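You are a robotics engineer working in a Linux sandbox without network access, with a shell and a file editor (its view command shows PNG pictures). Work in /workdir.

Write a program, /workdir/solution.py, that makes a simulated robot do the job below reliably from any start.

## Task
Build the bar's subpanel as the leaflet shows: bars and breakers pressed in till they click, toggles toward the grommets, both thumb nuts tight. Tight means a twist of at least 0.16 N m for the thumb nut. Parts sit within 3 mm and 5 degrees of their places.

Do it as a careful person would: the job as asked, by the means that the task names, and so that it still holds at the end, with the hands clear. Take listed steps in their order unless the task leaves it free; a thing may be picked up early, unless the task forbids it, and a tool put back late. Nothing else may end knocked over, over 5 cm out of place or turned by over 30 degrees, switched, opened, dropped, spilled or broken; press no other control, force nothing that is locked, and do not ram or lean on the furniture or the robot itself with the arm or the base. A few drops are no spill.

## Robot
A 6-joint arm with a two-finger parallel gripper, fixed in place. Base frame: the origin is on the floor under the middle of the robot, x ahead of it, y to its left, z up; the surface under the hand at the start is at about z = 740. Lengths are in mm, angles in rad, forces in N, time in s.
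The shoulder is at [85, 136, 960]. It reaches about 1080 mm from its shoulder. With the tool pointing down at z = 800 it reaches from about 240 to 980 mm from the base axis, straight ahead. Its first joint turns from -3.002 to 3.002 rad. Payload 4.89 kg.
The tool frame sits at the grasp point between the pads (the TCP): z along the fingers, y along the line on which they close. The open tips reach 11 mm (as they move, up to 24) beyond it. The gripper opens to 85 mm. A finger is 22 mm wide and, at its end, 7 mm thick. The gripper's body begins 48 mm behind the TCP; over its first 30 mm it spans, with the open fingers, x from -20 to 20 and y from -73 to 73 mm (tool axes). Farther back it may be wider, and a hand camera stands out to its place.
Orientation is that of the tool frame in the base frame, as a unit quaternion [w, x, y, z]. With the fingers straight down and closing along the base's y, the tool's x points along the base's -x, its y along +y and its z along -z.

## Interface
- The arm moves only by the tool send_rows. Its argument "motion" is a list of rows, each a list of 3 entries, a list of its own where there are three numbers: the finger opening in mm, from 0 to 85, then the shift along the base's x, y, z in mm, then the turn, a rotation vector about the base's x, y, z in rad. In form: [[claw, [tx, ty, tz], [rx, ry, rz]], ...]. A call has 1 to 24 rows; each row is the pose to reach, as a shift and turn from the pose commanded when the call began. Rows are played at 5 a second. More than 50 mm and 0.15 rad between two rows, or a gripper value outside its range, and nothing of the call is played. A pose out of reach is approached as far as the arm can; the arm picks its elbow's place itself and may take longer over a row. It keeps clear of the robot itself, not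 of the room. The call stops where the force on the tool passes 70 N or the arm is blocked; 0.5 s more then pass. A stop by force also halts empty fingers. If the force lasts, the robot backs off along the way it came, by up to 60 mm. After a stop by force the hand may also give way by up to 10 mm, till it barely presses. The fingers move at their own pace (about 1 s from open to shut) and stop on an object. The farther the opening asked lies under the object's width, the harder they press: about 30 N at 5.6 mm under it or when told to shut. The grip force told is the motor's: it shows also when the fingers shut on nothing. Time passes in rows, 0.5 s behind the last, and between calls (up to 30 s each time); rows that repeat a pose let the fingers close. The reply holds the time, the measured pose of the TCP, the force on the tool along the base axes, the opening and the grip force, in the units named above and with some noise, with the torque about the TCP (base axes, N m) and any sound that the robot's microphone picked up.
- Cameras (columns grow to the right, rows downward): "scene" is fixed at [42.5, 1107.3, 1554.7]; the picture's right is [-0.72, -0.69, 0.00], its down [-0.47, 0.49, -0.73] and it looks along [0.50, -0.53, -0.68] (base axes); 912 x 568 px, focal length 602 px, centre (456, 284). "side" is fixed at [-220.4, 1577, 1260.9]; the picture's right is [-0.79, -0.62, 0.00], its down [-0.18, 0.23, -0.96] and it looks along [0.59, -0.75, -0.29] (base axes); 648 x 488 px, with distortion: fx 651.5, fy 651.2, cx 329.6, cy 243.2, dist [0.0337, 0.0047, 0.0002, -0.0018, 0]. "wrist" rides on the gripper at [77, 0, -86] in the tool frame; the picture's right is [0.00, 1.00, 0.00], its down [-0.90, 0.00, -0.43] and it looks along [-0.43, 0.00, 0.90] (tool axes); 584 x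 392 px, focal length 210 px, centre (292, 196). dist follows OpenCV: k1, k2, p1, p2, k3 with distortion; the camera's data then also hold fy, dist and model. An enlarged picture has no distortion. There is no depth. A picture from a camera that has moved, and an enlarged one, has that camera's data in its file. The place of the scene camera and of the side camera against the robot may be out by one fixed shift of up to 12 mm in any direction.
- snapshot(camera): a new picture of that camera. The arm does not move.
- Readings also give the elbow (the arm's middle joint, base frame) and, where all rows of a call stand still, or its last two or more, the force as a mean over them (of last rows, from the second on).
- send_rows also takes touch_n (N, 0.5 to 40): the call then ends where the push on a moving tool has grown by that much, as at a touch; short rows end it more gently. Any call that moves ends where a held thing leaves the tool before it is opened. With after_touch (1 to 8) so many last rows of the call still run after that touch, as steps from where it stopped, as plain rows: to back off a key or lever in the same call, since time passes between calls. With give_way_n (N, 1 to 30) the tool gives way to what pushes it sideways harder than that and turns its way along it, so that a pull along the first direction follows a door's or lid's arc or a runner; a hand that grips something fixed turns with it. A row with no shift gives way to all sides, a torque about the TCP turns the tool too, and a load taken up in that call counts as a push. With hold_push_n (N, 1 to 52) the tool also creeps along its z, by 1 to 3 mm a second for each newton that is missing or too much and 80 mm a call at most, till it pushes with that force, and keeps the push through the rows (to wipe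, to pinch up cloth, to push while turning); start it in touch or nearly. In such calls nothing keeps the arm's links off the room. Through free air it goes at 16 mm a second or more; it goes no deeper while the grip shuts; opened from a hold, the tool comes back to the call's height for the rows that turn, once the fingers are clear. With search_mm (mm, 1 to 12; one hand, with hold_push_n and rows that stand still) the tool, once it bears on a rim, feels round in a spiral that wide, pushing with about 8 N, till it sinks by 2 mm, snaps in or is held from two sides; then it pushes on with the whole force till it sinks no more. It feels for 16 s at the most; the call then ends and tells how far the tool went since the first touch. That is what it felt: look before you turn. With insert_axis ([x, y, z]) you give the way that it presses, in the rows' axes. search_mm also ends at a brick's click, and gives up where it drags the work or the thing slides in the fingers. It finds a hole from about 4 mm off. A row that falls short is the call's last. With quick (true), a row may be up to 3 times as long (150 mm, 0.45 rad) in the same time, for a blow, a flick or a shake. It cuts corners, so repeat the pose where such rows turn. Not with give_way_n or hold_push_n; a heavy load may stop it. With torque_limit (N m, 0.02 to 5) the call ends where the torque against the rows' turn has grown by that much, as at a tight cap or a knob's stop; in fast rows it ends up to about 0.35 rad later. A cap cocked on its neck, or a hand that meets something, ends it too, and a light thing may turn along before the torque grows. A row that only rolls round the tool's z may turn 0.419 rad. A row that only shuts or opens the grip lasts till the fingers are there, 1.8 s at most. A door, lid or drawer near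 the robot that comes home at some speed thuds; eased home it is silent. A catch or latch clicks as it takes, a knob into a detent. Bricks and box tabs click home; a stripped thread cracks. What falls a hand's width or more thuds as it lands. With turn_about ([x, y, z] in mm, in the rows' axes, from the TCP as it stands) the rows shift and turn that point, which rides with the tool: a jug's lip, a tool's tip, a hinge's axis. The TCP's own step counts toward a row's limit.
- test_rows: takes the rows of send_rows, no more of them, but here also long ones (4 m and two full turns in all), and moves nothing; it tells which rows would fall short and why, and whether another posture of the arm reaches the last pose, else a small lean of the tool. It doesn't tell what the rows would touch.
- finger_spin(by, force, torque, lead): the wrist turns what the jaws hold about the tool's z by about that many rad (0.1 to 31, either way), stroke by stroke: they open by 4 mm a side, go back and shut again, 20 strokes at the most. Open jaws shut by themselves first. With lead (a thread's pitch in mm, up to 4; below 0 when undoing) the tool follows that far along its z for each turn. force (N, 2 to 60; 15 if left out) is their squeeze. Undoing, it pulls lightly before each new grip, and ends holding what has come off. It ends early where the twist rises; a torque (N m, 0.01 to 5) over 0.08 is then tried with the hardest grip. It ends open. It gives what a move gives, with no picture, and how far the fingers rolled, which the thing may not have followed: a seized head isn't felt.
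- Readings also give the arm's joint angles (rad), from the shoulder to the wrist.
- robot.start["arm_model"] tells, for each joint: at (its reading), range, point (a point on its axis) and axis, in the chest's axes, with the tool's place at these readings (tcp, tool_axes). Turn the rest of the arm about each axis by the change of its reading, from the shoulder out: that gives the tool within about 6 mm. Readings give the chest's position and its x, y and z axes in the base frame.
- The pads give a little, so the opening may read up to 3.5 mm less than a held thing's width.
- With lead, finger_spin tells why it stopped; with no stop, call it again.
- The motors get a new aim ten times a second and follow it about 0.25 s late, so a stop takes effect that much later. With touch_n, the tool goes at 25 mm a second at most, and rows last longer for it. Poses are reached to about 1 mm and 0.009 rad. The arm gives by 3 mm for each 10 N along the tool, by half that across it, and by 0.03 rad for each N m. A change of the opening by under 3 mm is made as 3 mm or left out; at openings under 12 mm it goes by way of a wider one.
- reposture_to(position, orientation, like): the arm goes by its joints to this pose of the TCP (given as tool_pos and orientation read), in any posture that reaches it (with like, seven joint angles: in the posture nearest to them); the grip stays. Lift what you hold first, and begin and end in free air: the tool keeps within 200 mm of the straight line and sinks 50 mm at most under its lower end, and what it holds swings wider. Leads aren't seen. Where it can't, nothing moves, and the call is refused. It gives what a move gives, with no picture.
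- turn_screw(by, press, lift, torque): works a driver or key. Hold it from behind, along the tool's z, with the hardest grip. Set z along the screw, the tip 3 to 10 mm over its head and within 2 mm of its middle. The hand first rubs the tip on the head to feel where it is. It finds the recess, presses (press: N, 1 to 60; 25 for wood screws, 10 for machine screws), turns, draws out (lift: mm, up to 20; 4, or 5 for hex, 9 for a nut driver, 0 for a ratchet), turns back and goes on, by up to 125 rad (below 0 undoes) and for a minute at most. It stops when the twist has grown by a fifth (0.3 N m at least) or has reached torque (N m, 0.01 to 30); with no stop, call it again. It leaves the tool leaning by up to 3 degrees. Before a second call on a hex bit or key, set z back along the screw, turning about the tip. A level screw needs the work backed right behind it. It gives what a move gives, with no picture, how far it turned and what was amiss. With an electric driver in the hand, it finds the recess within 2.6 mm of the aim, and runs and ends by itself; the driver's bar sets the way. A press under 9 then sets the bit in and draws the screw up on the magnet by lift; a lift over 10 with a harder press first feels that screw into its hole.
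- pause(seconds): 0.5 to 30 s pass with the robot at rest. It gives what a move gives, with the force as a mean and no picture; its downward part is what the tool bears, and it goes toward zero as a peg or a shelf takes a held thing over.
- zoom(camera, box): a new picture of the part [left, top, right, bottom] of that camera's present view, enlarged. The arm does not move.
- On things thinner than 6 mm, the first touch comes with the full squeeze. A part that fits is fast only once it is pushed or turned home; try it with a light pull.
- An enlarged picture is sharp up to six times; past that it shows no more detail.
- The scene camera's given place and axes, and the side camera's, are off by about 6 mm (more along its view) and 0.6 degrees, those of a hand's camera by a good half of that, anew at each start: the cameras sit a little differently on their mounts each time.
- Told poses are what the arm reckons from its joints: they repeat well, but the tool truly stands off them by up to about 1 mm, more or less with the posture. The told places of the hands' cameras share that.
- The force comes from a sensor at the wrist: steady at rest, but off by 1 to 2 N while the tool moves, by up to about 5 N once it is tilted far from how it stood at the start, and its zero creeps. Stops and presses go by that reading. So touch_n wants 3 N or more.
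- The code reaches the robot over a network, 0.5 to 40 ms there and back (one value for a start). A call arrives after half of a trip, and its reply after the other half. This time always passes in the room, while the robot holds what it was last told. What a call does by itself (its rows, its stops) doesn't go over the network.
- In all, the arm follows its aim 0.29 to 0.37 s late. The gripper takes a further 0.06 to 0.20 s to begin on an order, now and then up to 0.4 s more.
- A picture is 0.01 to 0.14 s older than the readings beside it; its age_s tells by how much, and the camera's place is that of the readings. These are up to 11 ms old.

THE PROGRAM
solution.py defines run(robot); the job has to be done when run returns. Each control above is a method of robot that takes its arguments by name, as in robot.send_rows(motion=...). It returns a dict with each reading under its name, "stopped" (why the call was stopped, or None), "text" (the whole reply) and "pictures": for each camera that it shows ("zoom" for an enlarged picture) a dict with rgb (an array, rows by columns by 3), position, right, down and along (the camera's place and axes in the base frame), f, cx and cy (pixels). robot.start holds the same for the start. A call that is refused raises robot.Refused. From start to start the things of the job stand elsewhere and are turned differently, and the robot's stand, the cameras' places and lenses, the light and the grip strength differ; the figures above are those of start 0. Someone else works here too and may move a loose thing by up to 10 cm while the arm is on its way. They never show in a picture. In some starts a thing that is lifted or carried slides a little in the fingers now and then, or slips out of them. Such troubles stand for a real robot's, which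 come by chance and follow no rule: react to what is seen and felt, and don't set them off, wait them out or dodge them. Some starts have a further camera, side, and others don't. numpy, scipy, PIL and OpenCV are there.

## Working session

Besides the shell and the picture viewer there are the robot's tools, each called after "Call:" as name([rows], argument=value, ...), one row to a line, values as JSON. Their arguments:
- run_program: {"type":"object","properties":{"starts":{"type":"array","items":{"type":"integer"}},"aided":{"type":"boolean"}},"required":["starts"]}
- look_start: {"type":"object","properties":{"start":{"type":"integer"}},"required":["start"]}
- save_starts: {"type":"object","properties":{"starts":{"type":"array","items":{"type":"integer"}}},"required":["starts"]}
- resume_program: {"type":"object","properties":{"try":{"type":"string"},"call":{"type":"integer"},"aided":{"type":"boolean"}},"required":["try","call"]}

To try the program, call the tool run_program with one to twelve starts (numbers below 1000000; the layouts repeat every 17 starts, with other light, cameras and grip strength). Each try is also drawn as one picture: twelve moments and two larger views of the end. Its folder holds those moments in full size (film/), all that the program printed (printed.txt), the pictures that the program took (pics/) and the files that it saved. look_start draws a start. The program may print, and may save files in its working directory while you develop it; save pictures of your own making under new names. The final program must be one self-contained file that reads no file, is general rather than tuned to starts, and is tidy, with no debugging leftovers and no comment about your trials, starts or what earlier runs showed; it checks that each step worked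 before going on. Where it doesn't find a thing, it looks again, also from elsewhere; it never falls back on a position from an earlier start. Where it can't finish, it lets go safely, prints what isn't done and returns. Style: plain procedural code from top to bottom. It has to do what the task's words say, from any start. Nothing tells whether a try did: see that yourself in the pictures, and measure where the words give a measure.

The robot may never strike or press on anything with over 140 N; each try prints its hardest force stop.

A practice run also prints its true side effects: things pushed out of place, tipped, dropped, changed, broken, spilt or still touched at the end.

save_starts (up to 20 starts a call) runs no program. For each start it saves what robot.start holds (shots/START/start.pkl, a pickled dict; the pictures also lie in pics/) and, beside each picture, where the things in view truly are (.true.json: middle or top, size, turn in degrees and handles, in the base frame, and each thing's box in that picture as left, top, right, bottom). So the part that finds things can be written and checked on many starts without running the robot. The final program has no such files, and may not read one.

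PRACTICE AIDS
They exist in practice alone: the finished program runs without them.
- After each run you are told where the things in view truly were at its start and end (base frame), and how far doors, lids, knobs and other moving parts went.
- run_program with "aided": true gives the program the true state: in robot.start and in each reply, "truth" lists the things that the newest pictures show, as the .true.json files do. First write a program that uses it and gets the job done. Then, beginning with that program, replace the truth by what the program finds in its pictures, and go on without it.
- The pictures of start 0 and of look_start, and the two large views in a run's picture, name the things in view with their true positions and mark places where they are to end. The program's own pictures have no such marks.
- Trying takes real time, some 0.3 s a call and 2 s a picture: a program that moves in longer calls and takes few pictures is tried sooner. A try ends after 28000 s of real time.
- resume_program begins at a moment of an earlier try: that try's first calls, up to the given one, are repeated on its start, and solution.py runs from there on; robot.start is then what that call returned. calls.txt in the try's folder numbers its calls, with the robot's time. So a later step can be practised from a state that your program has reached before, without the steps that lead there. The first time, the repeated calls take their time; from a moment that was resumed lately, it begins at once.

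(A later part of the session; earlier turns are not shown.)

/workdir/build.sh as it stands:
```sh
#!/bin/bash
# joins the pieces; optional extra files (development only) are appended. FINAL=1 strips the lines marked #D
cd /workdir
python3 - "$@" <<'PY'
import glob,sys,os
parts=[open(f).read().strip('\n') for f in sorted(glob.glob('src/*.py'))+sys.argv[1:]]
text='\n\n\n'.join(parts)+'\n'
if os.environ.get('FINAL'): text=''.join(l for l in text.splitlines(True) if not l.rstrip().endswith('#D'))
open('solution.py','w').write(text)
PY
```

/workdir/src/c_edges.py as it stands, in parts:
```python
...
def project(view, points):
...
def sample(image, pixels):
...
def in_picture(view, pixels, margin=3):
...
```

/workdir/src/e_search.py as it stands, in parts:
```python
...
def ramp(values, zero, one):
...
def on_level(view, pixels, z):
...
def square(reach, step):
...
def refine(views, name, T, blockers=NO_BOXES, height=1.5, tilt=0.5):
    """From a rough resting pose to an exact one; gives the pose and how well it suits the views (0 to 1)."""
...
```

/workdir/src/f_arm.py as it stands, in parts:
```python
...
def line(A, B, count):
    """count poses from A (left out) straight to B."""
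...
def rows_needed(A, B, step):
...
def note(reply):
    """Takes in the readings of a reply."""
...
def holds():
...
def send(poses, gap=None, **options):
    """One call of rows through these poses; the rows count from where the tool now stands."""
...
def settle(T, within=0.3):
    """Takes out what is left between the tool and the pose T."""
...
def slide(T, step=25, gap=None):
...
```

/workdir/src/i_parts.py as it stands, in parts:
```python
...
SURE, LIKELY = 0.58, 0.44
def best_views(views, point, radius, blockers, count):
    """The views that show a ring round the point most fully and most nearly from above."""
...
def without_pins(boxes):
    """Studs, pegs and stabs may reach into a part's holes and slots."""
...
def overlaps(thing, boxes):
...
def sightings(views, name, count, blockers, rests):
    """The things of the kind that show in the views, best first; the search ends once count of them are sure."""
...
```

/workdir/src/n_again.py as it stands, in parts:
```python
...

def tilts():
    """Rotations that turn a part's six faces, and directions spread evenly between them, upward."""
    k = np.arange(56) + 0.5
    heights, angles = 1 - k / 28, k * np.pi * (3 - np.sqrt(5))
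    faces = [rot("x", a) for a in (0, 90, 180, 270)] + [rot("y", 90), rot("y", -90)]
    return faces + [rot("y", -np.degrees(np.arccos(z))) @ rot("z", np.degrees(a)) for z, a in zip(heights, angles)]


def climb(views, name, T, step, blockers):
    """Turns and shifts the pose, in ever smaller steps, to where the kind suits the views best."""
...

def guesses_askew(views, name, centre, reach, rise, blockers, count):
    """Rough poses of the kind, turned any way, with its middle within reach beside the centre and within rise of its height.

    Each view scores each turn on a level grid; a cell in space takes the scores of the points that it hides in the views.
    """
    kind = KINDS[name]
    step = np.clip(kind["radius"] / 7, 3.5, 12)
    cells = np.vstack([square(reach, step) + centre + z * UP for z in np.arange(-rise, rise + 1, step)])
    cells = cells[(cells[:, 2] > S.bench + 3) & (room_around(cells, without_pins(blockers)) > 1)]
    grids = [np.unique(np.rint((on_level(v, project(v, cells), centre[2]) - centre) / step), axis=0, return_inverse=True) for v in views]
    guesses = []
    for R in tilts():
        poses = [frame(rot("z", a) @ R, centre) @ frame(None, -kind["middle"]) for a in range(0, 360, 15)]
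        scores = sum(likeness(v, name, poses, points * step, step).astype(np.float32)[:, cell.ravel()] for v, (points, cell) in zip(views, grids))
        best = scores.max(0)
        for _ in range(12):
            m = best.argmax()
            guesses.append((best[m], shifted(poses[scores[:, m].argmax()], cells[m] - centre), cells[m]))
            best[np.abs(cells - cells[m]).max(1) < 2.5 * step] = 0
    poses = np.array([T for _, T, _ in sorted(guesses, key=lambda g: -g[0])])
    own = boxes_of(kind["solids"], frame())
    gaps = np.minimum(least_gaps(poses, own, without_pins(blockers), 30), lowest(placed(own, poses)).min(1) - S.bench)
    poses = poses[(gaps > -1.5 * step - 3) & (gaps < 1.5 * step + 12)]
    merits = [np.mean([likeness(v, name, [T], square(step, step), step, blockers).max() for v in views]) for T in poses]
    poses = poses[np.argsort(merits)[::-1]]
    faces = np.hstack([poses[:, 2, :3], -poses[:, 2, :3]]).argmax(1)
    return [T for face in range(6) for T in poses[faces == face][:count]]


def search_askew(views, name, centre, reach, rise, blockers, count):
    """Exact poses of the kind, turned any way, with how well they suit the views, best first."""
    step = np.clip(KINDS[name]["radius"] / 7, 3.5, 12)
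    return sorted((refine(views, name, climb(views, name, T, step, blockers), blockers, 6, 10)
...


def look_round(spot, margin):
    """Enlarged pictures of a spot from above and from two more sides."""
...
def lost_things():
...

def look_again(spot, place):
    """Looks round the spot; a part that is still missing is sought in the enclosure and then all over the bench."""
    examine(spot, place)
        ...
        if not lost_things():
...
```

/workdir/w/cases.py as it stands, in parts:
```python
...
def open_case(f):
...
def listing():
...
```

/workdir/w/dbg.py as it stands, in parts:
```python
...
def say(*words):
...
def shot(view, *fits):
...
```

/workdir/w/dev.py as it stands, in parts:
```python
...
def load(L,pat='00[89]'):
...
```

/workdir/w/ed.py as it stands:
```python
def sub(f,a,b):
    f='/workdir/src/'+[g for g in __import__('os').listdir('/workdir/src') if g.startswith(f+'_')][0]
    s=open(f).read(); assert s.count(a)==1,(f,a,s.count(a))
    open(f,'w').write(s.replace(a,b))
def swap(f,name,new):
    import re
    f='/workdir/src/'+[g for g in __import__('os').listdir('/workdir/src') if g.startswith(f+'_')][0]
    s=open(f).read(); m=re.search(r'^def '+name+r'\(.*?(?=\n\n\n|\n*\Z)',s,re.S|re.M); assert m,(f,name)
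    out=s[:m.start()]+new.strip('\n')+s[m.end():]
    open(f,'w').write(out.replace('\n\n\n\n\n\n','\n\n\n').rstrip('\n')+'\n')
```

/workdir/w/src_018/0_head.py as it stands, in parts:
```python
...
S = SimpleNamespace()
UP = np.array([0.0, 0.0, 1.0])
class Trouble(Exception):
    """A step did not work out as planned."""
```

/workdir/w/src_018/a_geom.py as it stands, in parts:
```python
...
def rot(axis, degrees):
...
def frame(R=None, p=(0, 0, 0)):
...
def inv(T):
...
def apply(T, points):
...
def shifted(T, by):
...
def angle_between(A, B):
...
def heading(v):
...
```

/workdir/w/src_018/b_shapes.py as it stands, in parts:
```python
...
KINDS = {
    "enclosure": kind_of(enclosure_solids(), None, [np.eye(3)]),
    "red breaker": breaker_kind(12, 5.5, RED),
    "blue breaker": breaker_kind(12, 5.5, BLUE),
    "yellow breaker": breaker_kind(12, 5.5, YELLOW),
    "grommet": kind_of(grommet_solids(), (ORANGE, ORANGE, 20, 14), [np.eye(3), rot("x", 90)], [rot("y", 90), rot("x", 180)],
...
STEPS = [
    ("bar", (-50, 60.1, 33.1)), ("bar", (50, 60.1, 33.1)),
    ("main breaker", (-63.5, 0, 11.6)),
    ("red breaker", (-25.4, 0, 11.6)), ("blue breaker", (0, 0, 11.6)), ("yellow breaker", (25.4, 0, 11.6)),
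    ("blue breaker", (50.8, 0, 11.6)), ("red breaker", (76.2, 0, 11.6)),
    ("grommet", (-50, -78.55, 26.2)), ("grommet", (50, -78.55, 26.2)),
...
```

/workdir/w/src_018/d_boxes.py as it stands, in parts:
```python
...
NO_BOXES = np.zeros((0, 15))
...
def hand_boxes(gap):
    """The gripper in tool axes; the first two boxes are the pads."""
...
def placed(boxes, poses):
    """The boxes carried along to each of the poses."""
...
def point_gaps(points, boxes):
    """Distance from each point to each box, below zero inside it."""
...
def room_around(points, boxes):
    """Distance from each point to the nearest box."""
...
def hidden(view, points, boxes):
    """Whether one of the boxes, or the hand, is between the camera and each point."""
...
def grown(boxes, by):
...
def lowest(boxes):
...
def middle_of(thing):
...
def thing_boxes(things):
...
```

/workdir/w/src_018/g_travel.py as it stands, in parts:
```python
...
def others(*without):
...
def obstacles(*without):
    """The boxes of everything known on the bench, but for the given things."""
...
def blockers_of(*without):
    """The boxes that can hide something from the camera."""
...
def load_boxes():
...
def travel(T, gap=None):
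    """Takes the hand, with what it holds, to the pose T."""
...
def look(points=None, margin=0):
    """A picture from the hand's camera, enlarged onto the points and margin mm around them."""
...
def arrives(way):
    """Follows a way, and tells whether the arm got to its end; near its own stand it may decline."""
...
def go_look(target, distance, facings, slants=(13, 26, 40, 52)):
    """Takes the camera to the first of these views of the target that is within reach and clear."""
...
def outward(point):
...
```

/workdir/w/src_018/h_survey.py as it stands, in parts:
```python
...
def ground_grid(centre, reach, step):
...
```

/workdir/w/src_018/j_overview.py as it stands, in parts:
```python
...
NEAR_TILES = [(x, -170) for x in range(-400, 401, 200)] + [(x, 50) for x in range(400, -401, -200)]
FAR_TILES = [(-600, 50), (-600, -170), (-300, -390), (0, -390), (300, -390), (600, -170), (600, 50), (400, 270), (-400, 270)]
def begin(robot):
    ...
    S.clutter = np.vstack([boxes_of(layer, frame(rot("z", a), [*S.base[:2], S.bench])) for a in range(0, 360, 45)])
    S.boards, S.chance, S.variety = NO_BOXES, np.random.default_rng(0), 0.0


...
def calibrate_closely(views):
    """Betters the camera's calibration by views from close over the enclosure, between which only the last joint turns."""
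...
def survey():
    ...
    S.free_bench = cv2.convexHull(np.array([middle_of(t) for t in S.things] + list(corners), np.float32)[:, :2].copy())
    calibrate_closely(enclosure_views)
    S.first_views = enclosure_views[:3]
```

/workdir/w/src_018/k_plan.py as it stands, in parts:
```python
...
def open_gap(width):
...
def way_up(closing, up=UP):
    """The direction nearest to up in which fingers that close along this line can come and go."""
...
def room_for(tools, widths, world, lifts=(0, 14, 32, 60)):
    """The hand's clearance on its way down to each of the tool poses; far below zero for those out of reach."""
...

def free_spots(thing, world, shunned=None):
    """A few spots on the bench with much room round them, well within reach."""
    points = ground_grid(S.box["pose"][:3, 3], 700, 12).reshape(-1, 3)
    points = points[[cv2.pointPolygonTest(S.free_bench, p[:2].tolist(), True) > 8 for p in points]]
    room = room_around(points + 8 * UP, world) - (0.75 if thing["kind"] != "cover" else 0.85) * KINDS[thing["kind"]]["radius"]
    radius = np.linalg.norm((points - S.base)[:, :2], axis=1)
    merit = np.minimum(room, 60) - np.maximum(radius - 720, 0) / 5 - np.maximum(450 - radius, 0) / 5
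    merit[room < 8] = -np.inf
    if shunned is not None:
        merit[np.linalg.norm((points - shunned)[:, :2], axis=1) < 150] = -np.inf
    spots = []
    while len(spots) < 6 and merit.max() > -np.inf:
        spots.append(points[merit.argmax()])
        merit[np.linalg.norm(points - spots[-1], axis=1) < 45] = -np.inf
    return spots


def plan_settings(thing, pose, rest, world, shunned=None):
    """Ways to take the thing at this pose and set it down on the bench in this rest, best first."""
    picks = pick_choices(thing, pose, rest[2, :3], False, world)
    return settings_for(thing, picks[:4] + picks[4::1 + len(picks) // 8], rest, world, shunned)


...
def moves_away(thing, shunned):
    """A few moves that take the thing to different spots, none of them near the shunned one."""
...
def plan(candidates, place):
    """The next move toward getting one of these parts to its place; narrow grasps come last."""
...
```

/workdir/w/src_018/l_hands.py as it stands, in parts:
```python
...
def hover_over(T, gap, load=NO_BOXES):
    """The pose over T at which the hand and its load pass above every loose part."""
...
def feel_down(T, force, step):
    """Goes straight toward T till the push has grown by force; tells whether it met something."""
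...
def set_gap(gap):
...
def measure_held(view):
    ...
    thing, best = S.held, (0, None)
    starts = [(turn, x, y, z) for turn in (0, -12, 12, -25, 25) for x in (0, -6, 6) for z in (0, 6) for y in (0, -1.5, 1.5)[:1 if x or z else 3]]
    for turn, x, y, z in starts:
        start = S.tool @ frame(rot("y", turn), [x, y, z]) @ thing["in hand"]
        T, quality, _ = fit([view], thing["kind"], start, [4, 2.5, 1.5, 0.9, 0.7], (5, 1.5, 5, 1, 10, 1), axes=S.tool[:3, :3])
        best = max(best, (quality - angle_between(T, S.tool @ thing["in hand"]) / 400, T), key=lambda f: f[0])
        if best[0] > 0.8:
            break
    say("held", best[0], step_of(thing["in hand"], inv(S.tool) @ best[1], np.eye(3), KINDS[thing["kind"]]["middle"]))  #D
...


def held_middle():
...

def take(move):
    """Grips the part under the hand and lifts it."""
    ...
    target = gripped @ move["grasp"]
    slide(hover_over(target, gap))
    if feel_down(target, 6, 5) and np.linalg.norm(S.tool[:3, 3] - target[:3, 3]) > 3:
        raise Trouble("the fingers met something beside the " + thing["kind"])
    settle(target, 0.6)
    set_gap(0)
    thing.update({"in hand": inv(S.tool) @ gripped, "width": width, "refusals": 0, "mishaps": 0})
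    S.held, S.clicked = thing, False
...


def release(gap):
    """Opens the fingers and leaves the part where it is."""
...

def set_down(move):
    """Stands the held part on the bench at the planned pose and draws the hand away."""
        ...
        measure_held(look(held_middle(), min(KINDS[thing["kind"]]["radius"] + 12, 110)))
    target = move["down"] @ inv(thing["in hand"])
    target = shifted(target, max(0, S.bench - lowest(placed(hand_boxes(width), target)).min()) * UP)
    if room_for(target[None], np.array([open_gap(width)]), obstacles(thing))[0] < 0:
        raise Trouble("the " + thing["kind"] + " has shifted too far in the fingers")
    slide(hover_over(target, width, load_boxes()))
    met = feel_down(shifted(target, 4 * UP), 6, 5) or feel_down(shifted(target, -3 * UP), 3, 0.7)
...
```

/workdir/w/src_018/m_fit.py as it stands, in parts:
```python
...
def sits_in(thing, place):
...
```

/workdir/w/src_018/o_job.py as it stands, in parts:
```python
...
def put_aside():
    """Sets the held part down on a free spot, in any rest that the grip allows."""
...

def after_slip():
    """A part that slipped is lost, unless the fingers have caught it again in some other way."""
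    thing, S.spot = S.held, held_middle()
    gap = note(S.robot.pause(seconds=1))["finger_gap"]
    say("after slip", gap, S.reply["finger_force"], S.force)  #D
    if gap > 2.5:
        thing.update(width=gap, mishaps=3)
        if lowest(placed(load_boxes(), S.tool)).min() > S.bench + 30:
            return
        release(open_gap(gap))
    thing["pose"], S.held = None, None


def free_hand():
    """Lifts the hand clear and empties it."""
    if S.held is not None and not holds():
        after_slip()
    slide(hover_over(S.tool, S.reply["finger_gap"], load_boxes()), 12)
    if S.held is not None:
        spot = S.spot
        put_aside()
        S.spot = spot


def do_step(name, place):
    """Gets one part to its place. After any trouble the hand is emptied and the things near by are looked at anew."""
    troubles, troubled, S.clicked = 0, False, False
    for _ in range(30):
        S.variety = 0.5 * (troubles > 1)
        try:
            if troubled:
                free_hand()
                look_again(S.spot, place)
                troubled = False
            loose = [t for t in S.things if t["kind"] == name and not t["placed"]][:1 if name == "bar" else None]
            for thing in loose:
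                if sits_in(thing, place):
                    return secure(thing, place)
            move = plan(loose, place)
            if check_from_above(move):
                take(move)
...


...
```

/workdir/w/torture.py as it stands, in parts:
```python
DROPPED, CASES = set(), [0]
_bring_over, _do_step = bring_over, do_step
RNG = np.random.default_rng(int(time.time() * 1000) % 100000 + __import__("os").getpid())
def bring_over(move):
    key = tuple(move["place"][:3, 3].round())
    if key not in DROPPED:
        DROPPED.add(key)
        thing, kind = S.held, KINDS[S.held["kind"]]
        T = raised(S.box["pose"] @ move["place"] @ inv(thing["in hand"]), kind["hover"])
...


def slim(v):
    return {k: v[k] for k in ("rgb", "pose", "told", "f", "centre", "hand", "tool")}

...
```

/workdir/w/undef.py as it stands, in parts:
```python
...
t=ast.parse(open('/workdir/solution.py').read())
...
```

```bash
cd /workdir/w; cat > e2.py <<'E'
from ed import *
sub('j','''    calibrate_closely(enclosure_views)
    S.first_views = enclosure_views[:3]''','''    calibrate_closely(enclosure_views)''')
swap('n','examine','''
def overview(before=None):
    """The work seen from high above, or from the same place as before, with the poses that the things are thought to have."""
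    middle = S.box["pose"][:3, 3]
    set_gap(85)
    if before:
        travel(before["tool"])
        settle(before["tool"], 0.5)
    else:
        across = heading(S.box["pose"][:3, 1])
        across += 180 * round((outward(middle) - across) / 180)
        if not any(go_look(middle, distance, [across, outward(middle)]) for distance in (440, 520, 620)):
            raise Trouble("the enclosure cannot be seen from above")
    return dict(look(middle, 220), things=[(t, t["pose"]) for t in S.things])


def changed_spots(before, after, radius):
    """The spots at which two overviews differ though no known move explains it, the plainest first."""
    ground = ground_grid(S.box["pose"][:3, 3], 400, 1.5) + 40 * UP
    pixels = project(after, ground)
    old, new = sample(before["tone"], project(before, ground)), sample(after["tone"], pixels)
    shown = in_picture(after, pixels)
    old *= np.median((new / old)[shown], 0)
    change = np.maximum(ndimage.minimum_filter(old, (3, 3, 1)) - new, new - ndimage.maximum_filter(old, (3, 3, 1))).max(2)
    change = ramp(change, 0.02, 0.12) * shown
    moved = [dict(t, pose=T) for t, was in before["things"] if t["pose"] is None or np.abs(t["pose"] - was).max() > 3
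             for T in (was, t["pose"])]
    seen = change > 0
    change[seen] *= ~hidden(after, on_level(after, pixels[seen], S.bench), grown(thing_boxes(moved), 8))
    score = ndimage.gaussian_filter(change, 0.3 * radius)
    peaks = (score == ndimage.maximum_filter(score, int(radius) | 1)) & (score > 0.05)
    say("changed", [(apply(inv(S.box["pose"]), p)[:2], s) for s, p in sorted(zip(score[peaks], ground[peaks]), key=lambda f: -f[0])[:4]])  #D
    shot(dict(rgb=np.hstack([(new ** 2).clip(0, 1), np.dstack([change] * 3)]).__mul__(255).astype(np.uint8)))  #D
    return list(ground[peaks][np.argsort(-score[peaks])])


def seek_closely(name, centre, place):
    """Poses of a part of the kind that may lie turned any way round a point, or at its place, with how well they suit."""
    radius, blockers = KINDS[name]["radius"], blockers_of()
    views = look_round(centre, min(1.5 * radius + 25, 190))
    if not views:
        return []
    found = [refine(views, name, S.box["pose"] @ frame(None, place), blockers, 6, 10)]
    for reach in (0.55 * radius + 6, 0.25 * radius, 0.1 * radius):
        found += search_askew(views, name, centre, reach, blockers)
        found = sorted((f for f in found if not overlaps(dict(kind=name, pose=f[0]), blockers)), key=lambda f: -f[1])
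        say("closely", name, apply(inv(S.box["pose"]), centre), [(q, apply(inv(S.box["pose"]) @ T, KINDS[name]["middle"]), np.degrees(np.arccos(T[2, 2]))) for T, q in found[:2]])  #D
        if found and found[0][1] > SURE:
            break
    for v in views: shot(v, (name, found[0][0] if found else None))  #D
    return found


def seek(thing, views, place, before):
    """Searches for a missing part: as it usually rests in the views, and then turned any way where something has changed."""
    name, kind = thing["kind"], KINDS[thing["kind"]]
    resting_ones = sightings(views, name, 1, blockers_of(), kind["usual"] + kind["unusual"])[:1]
    found = [(t["pose"], t["quality"] + 0.04) for t in resting_ones]
    say("seek", name, [(t["quality"], apply(inv(S.box["pose"]), middle_of(t))) for t in resting_ones])  #D
    if not found or found[0][1] < 0.72:
        spots = changed_spots(before, overview(before), kind["radius"])[:2] if before else []
        spots += [np.array([*middle_of(t)[:2], S.bench + 40]) for t in resting_ones]
        for k, spot in enumerate(spots):
            if all(np.linalg.norm(spot - earlier) > 0.4 * kind["radius"] for earlier in spots[:k]):
                found += seek_closely(name, spot, place)
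            if max((quality for _, quality in found), default=0) > SURE + 0.04:
                break
    T, quality = max(found, key=lambda f: f[1], default=(None, 0))
    if quality > 0.49:
        thing["pose"] = T
        S.clutter = S.clutter[(point_gaps(S.clutter[:, :3], thing_boxes([thing])).min(1) > 12) | (S.clutter[:, 3] > 20)]


def over_enclosure(thing):
    return (np.abs(apply(inv(S.box["pose"]), middle_of(thing))[:2]) < [116, 81]).all()


def examine(spot, place, before):
    """Checks the loose parts round a spot, and searches for those that are missing."""
    spot = np.array([*spot[:2], S.bench + 30])
    views = look_round(spot, 150)
    for thing in S.things:
        if not thing["placed"] and thing["pose"] is not None and np.linalg.norm((middle_of(thing) - spot)[:2]) < 150:
            blockers, askew = blockers_of(thing), lowest(thing_boxes([thing])).min() > S.bench + 2 or over_enclosure(thing)
            best = best_views(views, middle_of(thing), 0.7 * KINDS[thing["kind"]]["radius"], blockers, 2 + askew)
            T, quality = refine(best, thing["kind"], thing["pose"], blockers, *[6, 10] * askew) if best else (thing["pose"], 1)
            say("recheck", thing["kind"], quality)  #D
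            thing["pose"] = T if quality > (SURE if askew else LIKELY) else None
    for thing in lost_things():
        seek(thing, views, place, before)
''')
swap('n','look_again','''
def look_again(spot, place, before):
    """Looks round the spot; a part that is still missing is sought all over the bench."""
    examine(spot, place, before)
    for tile in sorted(apply(S.box["pose"], [(x, y, 0) for x, y in NEAR_TILES + FAR_TILES]), key=lambda p: np.linalg.norm(p - spot)):
        if not lost_things():
            return
        if any(go_look(tile, distance, [outward(tile)]) for distance in (440, 520, 620)):
            view, name = look(tile, 170), lost_things()[0]["kind"]
            for guess in sightings([view], name, 1, blockers_of(), KINDS[name]["usual"] + KINDS[name]["unusual"])[:1]:
                examine(middle_of(guess), place, None)
    if lost_things():
        raise Trouble("the " + lost_things()[0]["kind"] + " is nowhere to be seen")
''')
sub('n','''def guesses_askew(views, name, centre, reach, rise, blockers, count):
    """Rough poses of the kind, turned any way, with its middle within reach beside the centre and within rise of its height.
''','''def guesses_askew(views, name, centre, reach, blockers):
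    """Rough poses of the kind, a few for each face that may be up, with its middle within reach of the centre's plumb line.
''')
sub('n','''    cells = np.vstack([square(reach, step) + centre + z * UP for z in np.arange(-rise, rise + 1, step)])
    cells = cells[(cells[:, 2] > S.bench + 3) & (room_around(cells, without_pins(blockers)) > 1)]
''','''    cells = np.vstack([square(reach, step) + [*centre[:2], S.bench + z] for z in np.arange(6, 98, step)])
    cells = cells[room_around(cells, without_pins(blockers)) > 1]
''')
sub('n','''        for _ in range(12):
            m = best.argmax()
''','''        while best.max() > 0 and len(guesses) < 12 * (k + 1):
            m = best.argmax()
''')
sub('n','''    for R in tilts():
        poses = [frame(rot("z", a) @ R''','''    for k, R in enumerate(tilts()):
        poses = [frame(rot("z", a) @ R''')
sub('n','''    return [T for face in range(6) for T in poses[faces == face][:count]]''','''    return [T for face in range(6) for T in poses[faces == face][:5]]''')
swap('n','search_askew','''
def search_askew(views, name, centre, reach, blockers):
    """Exact poses of the kind, turned any way, with how well they suit the views."""
    step = np.clip(KINDS[name]["radius"] / 7, 3.5, 12)
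    return [refine(views, name, climb(views, name, T, step, blockers), blockers, 6, 10)
            for T in guesses_askew(views, name, centre, reach, blockers)]
''')
swap('n','tilts','''
def tilts():
    """Rotations that turn a part's six faces, and directions spread evenly between them, upward."""
    k = np.arange(56) + 0.5
    heights, angles = 1 - k / 28, k * np.pi * (3 - np.sqrt(5)) + S.chance.uniform(0, 2 * np.pi)
    faces = [rot("x", a) for a in (0, 90, 180, 270)] + [rot("y", 90), rot("y", -90)]
    return faces + [rot("y", -np.degrees(np.arccos(z))) @ rot("z", np.degrees(a)) for z, a in zip(heights, angles)]
''')
# the job
swap('o','after_slip','''
def after_slip():
    """A part that slipped is lost, unless the fingers have caught it again in some other way."""
    thing, S.spot = S.held, held_middle()
    reply = note(S.robot.pause(seconds=1))
    say("after slip", reply["finger_gap"], reply["finger_force"], S.force)  #D
    if reply["finger_gap"] > 2.5 and reply["finger_force"] > 5:
        thing.update(width=reply["finger_gap"], mishaps=3)
        if lowest(placed(load_boxes(), S.tool)).min() > S.bench + 30:
            return
        release(open_gap(thing["width"]))
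    thing["pose"], S.held = None, None
''')
swap('o','free_hand','''
def free_hand():
    """Lifts the hand clear and empties it."""
    if S.held is not None and not holds():
        after_slip()
    clear = hover_over(S.tool, S.reply["finger_gap"], load_boxes())
    arrives(line(S.tool, clear, rows_needed(S.tool, clear, 12)))
    if S.held is not None:
        spot = S.spot
        put_aside()
        S.spot = spot


def next_move(loose, place):
    """The next move toward getting one of the loose parts to the place; what has fallen into the enclosure comes first."""
    strays = [t for t in others(S.box) if not t["placed"] and over_enclosure(t)]
    for thing in strays:
        if not any(thing is other for other in loose):
            for move in moves_away(thing, S.box["pose"][:3, 3]):
                return move
            raise Trouble("the " + thing["kind"] + " cannot be got out of the enclosure")
    return plan(strays or loose, place)
''')
sub('o','''    troubles, troubled, S.clicked = 0, False, False
''','''    troubles, troubled, before, S.clicked = 0, False, None, False
''')
sub('o','''                look_again(S.spot, place)
                troubled = False
''','''                look_again(S.spot, place, before)
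                troubled = False
            before = before or overview()
''')
sub('o','''            move = plan(loose, place)
''','''            move = next_move(loose, place)
''')
sub('j','''    S.boards, S.chance, S.variety = NO_BOXES,''','''    S.spot = S.tool[:3, 3]
    S.boards, S.chance, S.variety = NO_BOXES,''')
# going back where the arm declines
swap('f','follow','''
def distance_between(A, B):
    return np.linalg.norm(A[:3, 3] - B[:3, 3]) + 3 * angle_between(A, B)


def follow(poses, gap=None, turn_back=True):
    """Goes through the poses in free air and comes to rest at the last; where the arm declines, it backs out."""
    poses = list(poses) + [poses[-1]]
    passed = [S.tool]
    while poses:
        rows = []
        while poses and len(rows) < 22:
            last = rows[-1] if rows else S.tool
            rows.append(line(last, poses[0], rows_needed(last, poses[0], 48))[0])
            if np.allclose(rows[-1], poses[0], atol=1e-6):
                poses.pop(0)
        reply = send(rows, gap)
        passed += rows
        if reply["stopped"]:
            raise Trouble("a move was stopped: " + str(reply["stopped"]))
        if np.linalg.norm(S.tool[:3, 3] - rows[-1][:3, 3]) > 25 or angle_between(S.tool, rows[-1]) > 8:
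            say("DECLINED", S.tool[:3, 3], reply["joint angles"], [l for l in reply["text"].split("\\n") if "short" in l])  #D
            if turn_back:
                reached = np.argmin([distance_between(T, S.tool) for T in passed])
                follow(passed[:reached + 1][::-1][:6], turn_back=False)
            raise Trouble("the arm did not get where it was sent")
''')
# hands
sub('l','''    starts = [(turn, x, y, z) for turn in (0, -12, 12, -25, 25) for x in (0, -6, 6) for z in (0, 6) for y in (0, -1.5, 1.5)[:1 if x or z else 3]]
    for turn, x, y, z in starts:
''','''    starts = [(turn, x, 0, z) for turn in (0, -12, 12, -25, 25, -40, 40) for x in range(-18, 19, 6) for z in range(-6, 25, 6)]
    starts += [(turn, 0, y, 0) for turn in (0, -12, 12) for y in (-1.5, 1.5)]
    starts.sort(key=lambda s: np.linalg.norm(np.divide(s, [2.5, 1, 1, 1.5])))
    for count, (turn, x, y, z) in enumerate(starts):
''')
sub('l','''        if best[0] > 0.8:
            break''','''        if best[0] > (0.8 if count < 50 else 0.66):
            break''')
sub('l','''    slide(hover_over(target, gap))
    if feel_down(target, 6, 5) and np.linalg.norm(S.tool[:3, 3] - target[:3, 3]) > 3:
        raise Trouble("the fingers met something beside the " + thing["kind"])
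    settle(target, 0.6)
    set_gap(0)
''','''    slide(hover_over(target, gap))
    reach_round(target)
    set_gap(0)
''')
sub('l','''def take(move):''','''def reach_round(target):
    """Lowers the open fingers to the target; where they meet something, they are lifted and tried a little to the side."""
    back = way_up(target[:3, 1])
    for x, y in ((0, 0), (0, 1.5), (0, -1.5), (2.5, 0), (-2.5, 0)):
        T = target @ frame(None, [x, y, 0])
        if x or y:
            say("reach aside", x, y, (S.tool - target)[:3, 3])  #D
            follow([shifted(S.tool, 4 * back), shifted(T, ((S.tool - T)[:3, 3] @ back + 4) * back)])
        if not feel_down(T, 6, 5) or np.linalg.norm(S.tool[:3, 3] - T[:3, 3]) < 3:
            return settle(T, 0.6)
    raise Trouble("the fingers met something beside the part")


def take(move):''')
sub('l','''    target = move["down"] @ inv(thing["in hand"])
    target = shifted(target, max(0, S.bench - lowest(placed(hand_boxes(width), target)).min()) * UP)
    if room_for(target[None], np.array([open_gap(width)]), obstacles(thing))[0] < 0:
        raise Trouble("the " + thing["kind"] + " has shifted too far in the fingers")
''','''    target = setting_pose(move)
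''')
sub('l','''def set_down(move):''','''def setting_pose(move):
    """The tool pose that sets the held part on the bench, making up as far as there is room for how it has shifted."""
    exact = move["down"] @ inv(S.held["in hand"])
    tools = np.array([exact, *line(exact, move["down"] @ move["grasp"], 4)])
    low = lowest(placed(np.vstack([hand_boxes(move["width"]), load_boxes()]), tools)).min(1)
    tools[:, 2, 3] += np.maximum(S.bench - lowest(placed(hand_boxes(move["width"]), tools)).min(1),
                                 lowest(placed(load_boxes(), exact)).min() - lowest(placed(load_boxes(), tools)).min(1))
    for T, room in zip(tools, room_for(tools, np.full(len(tools), open_gap(move["width"])), obstacles(S.held))):
        if room >= 0 and angle_between(T, exact) < 14:
            return T
    raise Trouble("the " + S.held["kind"] + " has shifted too far in the fingers")


def set_down(move):''')
sub('l','''    low = lowest(placed(np.vstack([hand_boxes(move["width"]), load_boxes()]), tools)).min(1)
''','')
swap('k','free_spots','''
def free_spots(thing, world, shunned=None):
    """A few spots on the bench with much room round them, well within reach, and best not beyond the enclosure."""
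    centre = S.box["pose"][:3, 3]
    points = ground_grid(centre, 700, 12).reshape(-1, 3)
    inside = np.array([cv2.pointPolygonTest(S.free_bench, p[:2].tolist(), True) for p in points])
    points, inside = points[inside > 8], inside[inside > 8]
    room = room_around(points + 8 * UP, world) - (0.75 if thing["kind"] != "cover" else 0.85) * KINDS[thing["kind"]]["radius"]
    radius = np.linalg.norm((points - S.base)[:, :2], axis=1)
    ways = np.linspace(middle_of(thing), points, 12)[1:]
    beyond = (np.abs(apply(inv(S.box["pose"]), ways)[..., :2]) < [125, 90]).all(-1).any(0)
    merit = np.minimum(room, 60) + np.minimum(inside, 50) / 4 - 20 * beyond
    merit -= np.maximum(radius - 720, 0) / 5 + np.maximum(450 - radius, 0) / 5
    merit[room < 8] = -np.inf
    if shunned is not None:
        merit[np.linalg.norm((points - shunned)[:, :2], axis=1) < 150] = -np.inf
    spots = []
    while len(spots) < 6 and merit.max() > -np.inf:
        spots.append(points[merit.argmax()])
        merit[np.linalg.norm(points - spots[-1], axis=1) < 45] = -np.inf
    return spots
''')
E
python3 e2.py; cd ..; ./build.sh w/dbg.py; python3 w/undef.py; cat w/t8.py; ls runs/01[567]*/state.pkl | tr '\n' ' '
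```

```text
undefined set() unused set()
from dev import *
S.chance=np.random.default_rng(0);S.variety=0
for f in sys.argv[1:]:
    d=load2(f);print(f)
    if len(S.clutter)>1:
        c=S.clutter[:-1];q=apply(inv(S.box['pose']),c[:,:3]);S.clutter=np.vstack([c[(q[:,0]>380)&(abs(q[:,1]+20)<50)],S.clutter[-1:]])
    for t in S.things:
        if t['kind']=='thumb nut':
            T=t['pose'];l=unit(np.cross(UP,T[:3,2]));t['pose']=frame(np.column_stack([l,np.cross(T[:3,2],l),T[:3,2]]),T[:3,3])
    for name,place in STEPS:
        out=[];t0=time.time()
        for k in range(6):
            cand=[t for t in S.things if t['kind']==name and not t['placed']][:1 if name=='bar' else 2]
            try: m=plan(cand,place)
            except Trouble as e: out.append(str(e));cand[0].update(placed=True,pose=S.box['pose']@frame(None,place));break
            t=m['thing'];A=t["pose"]@m["skew"]@m["grasp"];P=S.box['pose']@m['place'] if 'place' in m else m['down'];B=P@m['grasp']
            lean=lambda T:np.degrees(np.arccos(-T[2,2]))*np.sign(T[2,0]+1e-3)
            w=obstacles(t)
            out.append(f"[{chr(33)*int(m['gap']<open_gap(m['width']))}{t['kind'][:3]} w{m['width']:.0f} {lean(A):.0f}>{lean(B):.0f} r{room_for(A[None],np.array([m['gap']]),w)[0]:.0f},{room_for(B[None],np.array([m['width']+6]),w)[0]:.0f}"+(f" @{apply(inv(S.box['pose']),P[:3,3])[:2].round()}]" if 'down' in m else ']'))
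            t['pose']=P
            if 'place' in m: t['placed']=True;break
        print('  ',' '.join(out),f'{time.time()-t0:.0f}s',flush=True)
runs/015_start34/state.pkl runs/015_start36/state.pkl runs/015_start38/state.pkl runs/015_start39/state.pkl runs/015_start43/state.pkl runs/015_start46/state.pkl runs/015_start48/state.pkl runs/015_start49/state.pkl runs/016_start52/state.pkl runs/016_start53/state.pkl runs/016_start55/state.pkl runs/016_start57/state.pkl runs/016_start59/state.pkl runs/016_start60/state.pkl runs/016_start62/state.pkl runs/016_start66/state.pkl 
```

```bash
cd /workdir/w; cat > e3.py <<'E'
from ed import *
sub('n','''    seen = change > 0
    change[seen] *= ~hidden(after, on_level(after, pixels[seen], S.bench), grown(thing_boxes(moved), 8))
''','''    explained = grown(thing_boxes(moved), 8)
    change *= [~hidden(after, row, explained) for row in on_level(after, pixels, S.bench)]
''')
E
python3 e3.py
python3 - <<'E'
s=open('/workdir/w/torture.py').read()
s=s[:s.index('def slim')].replace("_bring_over, _do_step = bring_over, do_step","_bring_over = bring_over").replace("    if key not in DROPPED:\n        DROPPED.add(key)\n","    fresh = key not in DROPPED\n    DROPPED.add(key)\n    if fresh and RNG.random() < 0.25 and CASES[0] < 3:\n        CASES[0] += 1\n")
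open('/workdir/w/torture2.py','w').write(s)
E
cat torture2.py | head -20
cat > t29.py <<'E'
from cases import *
for c in [c for c in listing() if c['inbox']]:
    d=open_case(c['f']);name=d['name'];kind=KINDS[name];B=blockers_of();t0=time.time()
    thing=[t for t in lost_things() if t['kind']==name][0]
    pile=[t['kind'] for t in others(S.box) if t['pose'] is not None and over_enclosure(t) and not sits_in(t,next(p for n,p in sorted(STEPS,key=lambda s:np.linalg.norm(apply(S.box['pose'],s[1])-t['pose'][:3,3])+1000*(s[0]!=t['kind']))))]
    if pile: continue
    cf=f'pose_{d["id"].replace("/","_")}.pkl'
    if not os.path.exists(cf):
        F=search_askew(d['close'],name,np.array(d['true']['centre']),.15*kind['radius'],B)+[refine(d['close'],name,S.box['pose']@frame(None,d['place']),B,6,10)]
        pickle.dump(max([f for f in F if not overlaps(dict(kind=name,pose=f[0]),B)],key=lambda f:f[1],default=(None,0)),open(cf,'wb'))
    T,q=pickle.load(open(cf,'rb'))
    if q<.5: print(d['id'],name,'NOT FOUND',q);continue
    thing['pose']=T;S.things=[t for t in S.things if t['pose'] is not None];t0=time.time()
    if sits_in(thing,d['place']): print(d['id'],name,'sits');continue
    try:
        m=next_move([thing],d['place']);A=m['thing']['pose']@m['skew']@m['grasp']
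        r=f"{'' if m['thing'] is thing else 'OTHER '}{'narrow ' if m['gap']<open_gap(m['width']) else ''}w{m['width']:.0f} lean{np.degrees(np.arccos(-A[2,2])):.0f} room{room_for(A[None],np.array([m['gap']]),obstacles(m['thing']))[0]:.1f} {'down' if 'down' in m else 'place'}"
    except Trouble as e: r='NO ROOM'
    print(d['id'],name,d['at'].round(),c['tilt'],round(q,2),int(np.linalg.norm(middle_of(thing)-d['true']['centre'])),r,f'{time.time()-t0:.0f}s',flush=True)
E
(OMP_NUM_THREADS=1 python3 t29.py > o0.txt 2>&1 &) ; (OMP_NUM_THREADS=1 python3 t8.py /workdir/runs/01[56]*/state.pkl > o1.txt 2>&1 &); sleep 560; cat o0.txt; grep -c . o1.txt; grep -E "room|\!|Error" o1.txt
```

```text
DROPPED, CASES = set(), [0]
_bring_over = bring_over
RNG = np.random.default_rng(int(time.time() * 1000) % 100000 + __import__("os").getpid())


def bring_over(move):
    key = tuple(move["place"][:3, 3].round())
    fresh = key not in DROPPED
    DROPPED.add(key)
    if fresh and RNG.random() < 0.25 and CASES[0] < 3:
        CASES[0] += 1
        thing, kind = S.held, KINDS[S.held["kind"]]
        T = raised(S.box["pose"] @ move["place"] @ inv(thing["in hand"]), kind["hover"])
        way = route(S.tool, T, thing["width"], obstacles(thing), load_boxes(), 8)
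        at = apply(inv(S.box["pose"]), (np.array(way) @ thing["in hand"] @ np.r_[kind["middle"], 1])[:, :3])
        ok = np.flatnonzero((np.abs(at[:, 0]) < 122) & (np.abs(at[:, 1]) < 88))
        far = np.linalg.norm(at[ok, :2] - at[-1, :2], axis=1) > 4
        k = RNG.choice(ok, p=(far + 0.15) / (far + 0.15).sum())
68/01 bar NOT FOUND 0.3825014999058473
68/03 bar [  9. -19.  21.] 171 0.77 0 OTHER w72 lean0 room15.0 down 8s
68/04 main breaker [ 45. -12.  45.] 89 0.65 0 w43 lean22 room11.3 down 1s
68/05 red breaker [42. -6. 31.] 97 0.71 1 w72 lean8 room8.4 down 3s
68/11 red breaker [56. -3. 31.] 98 0.7 0 w72 lean13 room4.4 down 2s
71/02 bar [-30. -54.   9.] 90 0.76 0 narrow w54 lean7 room4.0 down 4s
71/03 bar [73. 42. 27.] 158 0.8 0 narrow w54 lean12 room1.6 down 4s
75/01 bar [-66.  -2.  18.] 90 0.76 0 narrow w17 lean41 room3.6 down 4s
75/06 bar [35. 43. 27.] 164 0.75 0 narrow w54 lean19 room4.1 down 5s
75/07 bar [14. 35. 25.] 101 0.73 0 narrow w54 lean16 room4.0 down 6s
75/08 main breaker NOT FOUND 0.46636434362836676
75/09 red breaker [ 1. 30. 43.] 109 0.66 0 w72 lean25 room13.4 down 3s
75/12 yellow breaker [43. -2. 32.] 94 0.64 0 w72 lean17 room3.6 down 2s
75/16 red breaker [ -0. -63.  37.] 131 0.61 1 narrow w24 lean1 room3.9 down 3s
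75/22 grommet [ 90. -56.  19.] 0 0.74 1 NO ROOM 6s
78/07 bar [35.  5. 17.] 90 0.72 1 narrow w17 lean1 room4.0 down 4s
78/10 red breaker [ 29. -40.  31.] 78 0.7 1 w72 lean33 room3.8 down 1s
78/13 red breaker [ 30. -52.  32.] 83 0.63 1 narrow w72 lean1 room5.2 down 4s
80/02 bar [-54. -56.  10.] 90 0.65 1 narrow w54 lean15 room3.4 down 4s
80/03 bar [66. 36. 27.] 105 0.67 1 narrow w54 lean5 room3.9 down 5s
80/05 main breaker [-31.  -8.  44.] 77 0.64 0 w43 lean10 room13.6 down 1s
225
   [!gro w31 14>14 r4,15 @[ 216. -144.]] [gro w16 0>0 r15,9] 6s
   [!thu w33 14>15 r4,15 @[188. -92.]] [thu w24 45>-38 r15,15 @[ 246. -162.]] [thu w24 0>0 r15,13] 4s
   [!gro w31 2>-0 r4,15 @[288. -85.]] [gro w16 0>0 r15,9] 3s
   [!thu w24 -8>-5 r4,15 @[210. -70.]] [thu w24 -22>60 r15,15 @[263.  42.]] [thu w24 0>0 r15,13] 6s
   [!gro w31 -6>-6 r4,15 @[288.  35.]] [gro w16 0>0 r15,9] 5s
   [!gro w31 15>15 r4,15 @[ 313. -143.]] [gro w16 0>0 r15,9] 5s
   [!thu w33 14>15 r4,15 @[242. -43.]] [thu w24 -45>38 r14,15 @[ 229. -110.]] [thu w24 0>0 r15,13] 5s
   [!gro w31 -1>-0 r4,15 @[254. -35.]] [gro w16 0>0 r15,9] 3s
   [!gro w31 9>9 r4,15 @[255.  67.]] [gro w16 0>0 r15,9] 4sgrep: warning: stray \ before !
```

```bash
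cd /workdir; ./build.sh w/dbg.py w/torture2.py; python3 -c "import ast;ast.parse(open('solution.py').read())"; cp -r src w/src_019
```

```text
(no output)
```

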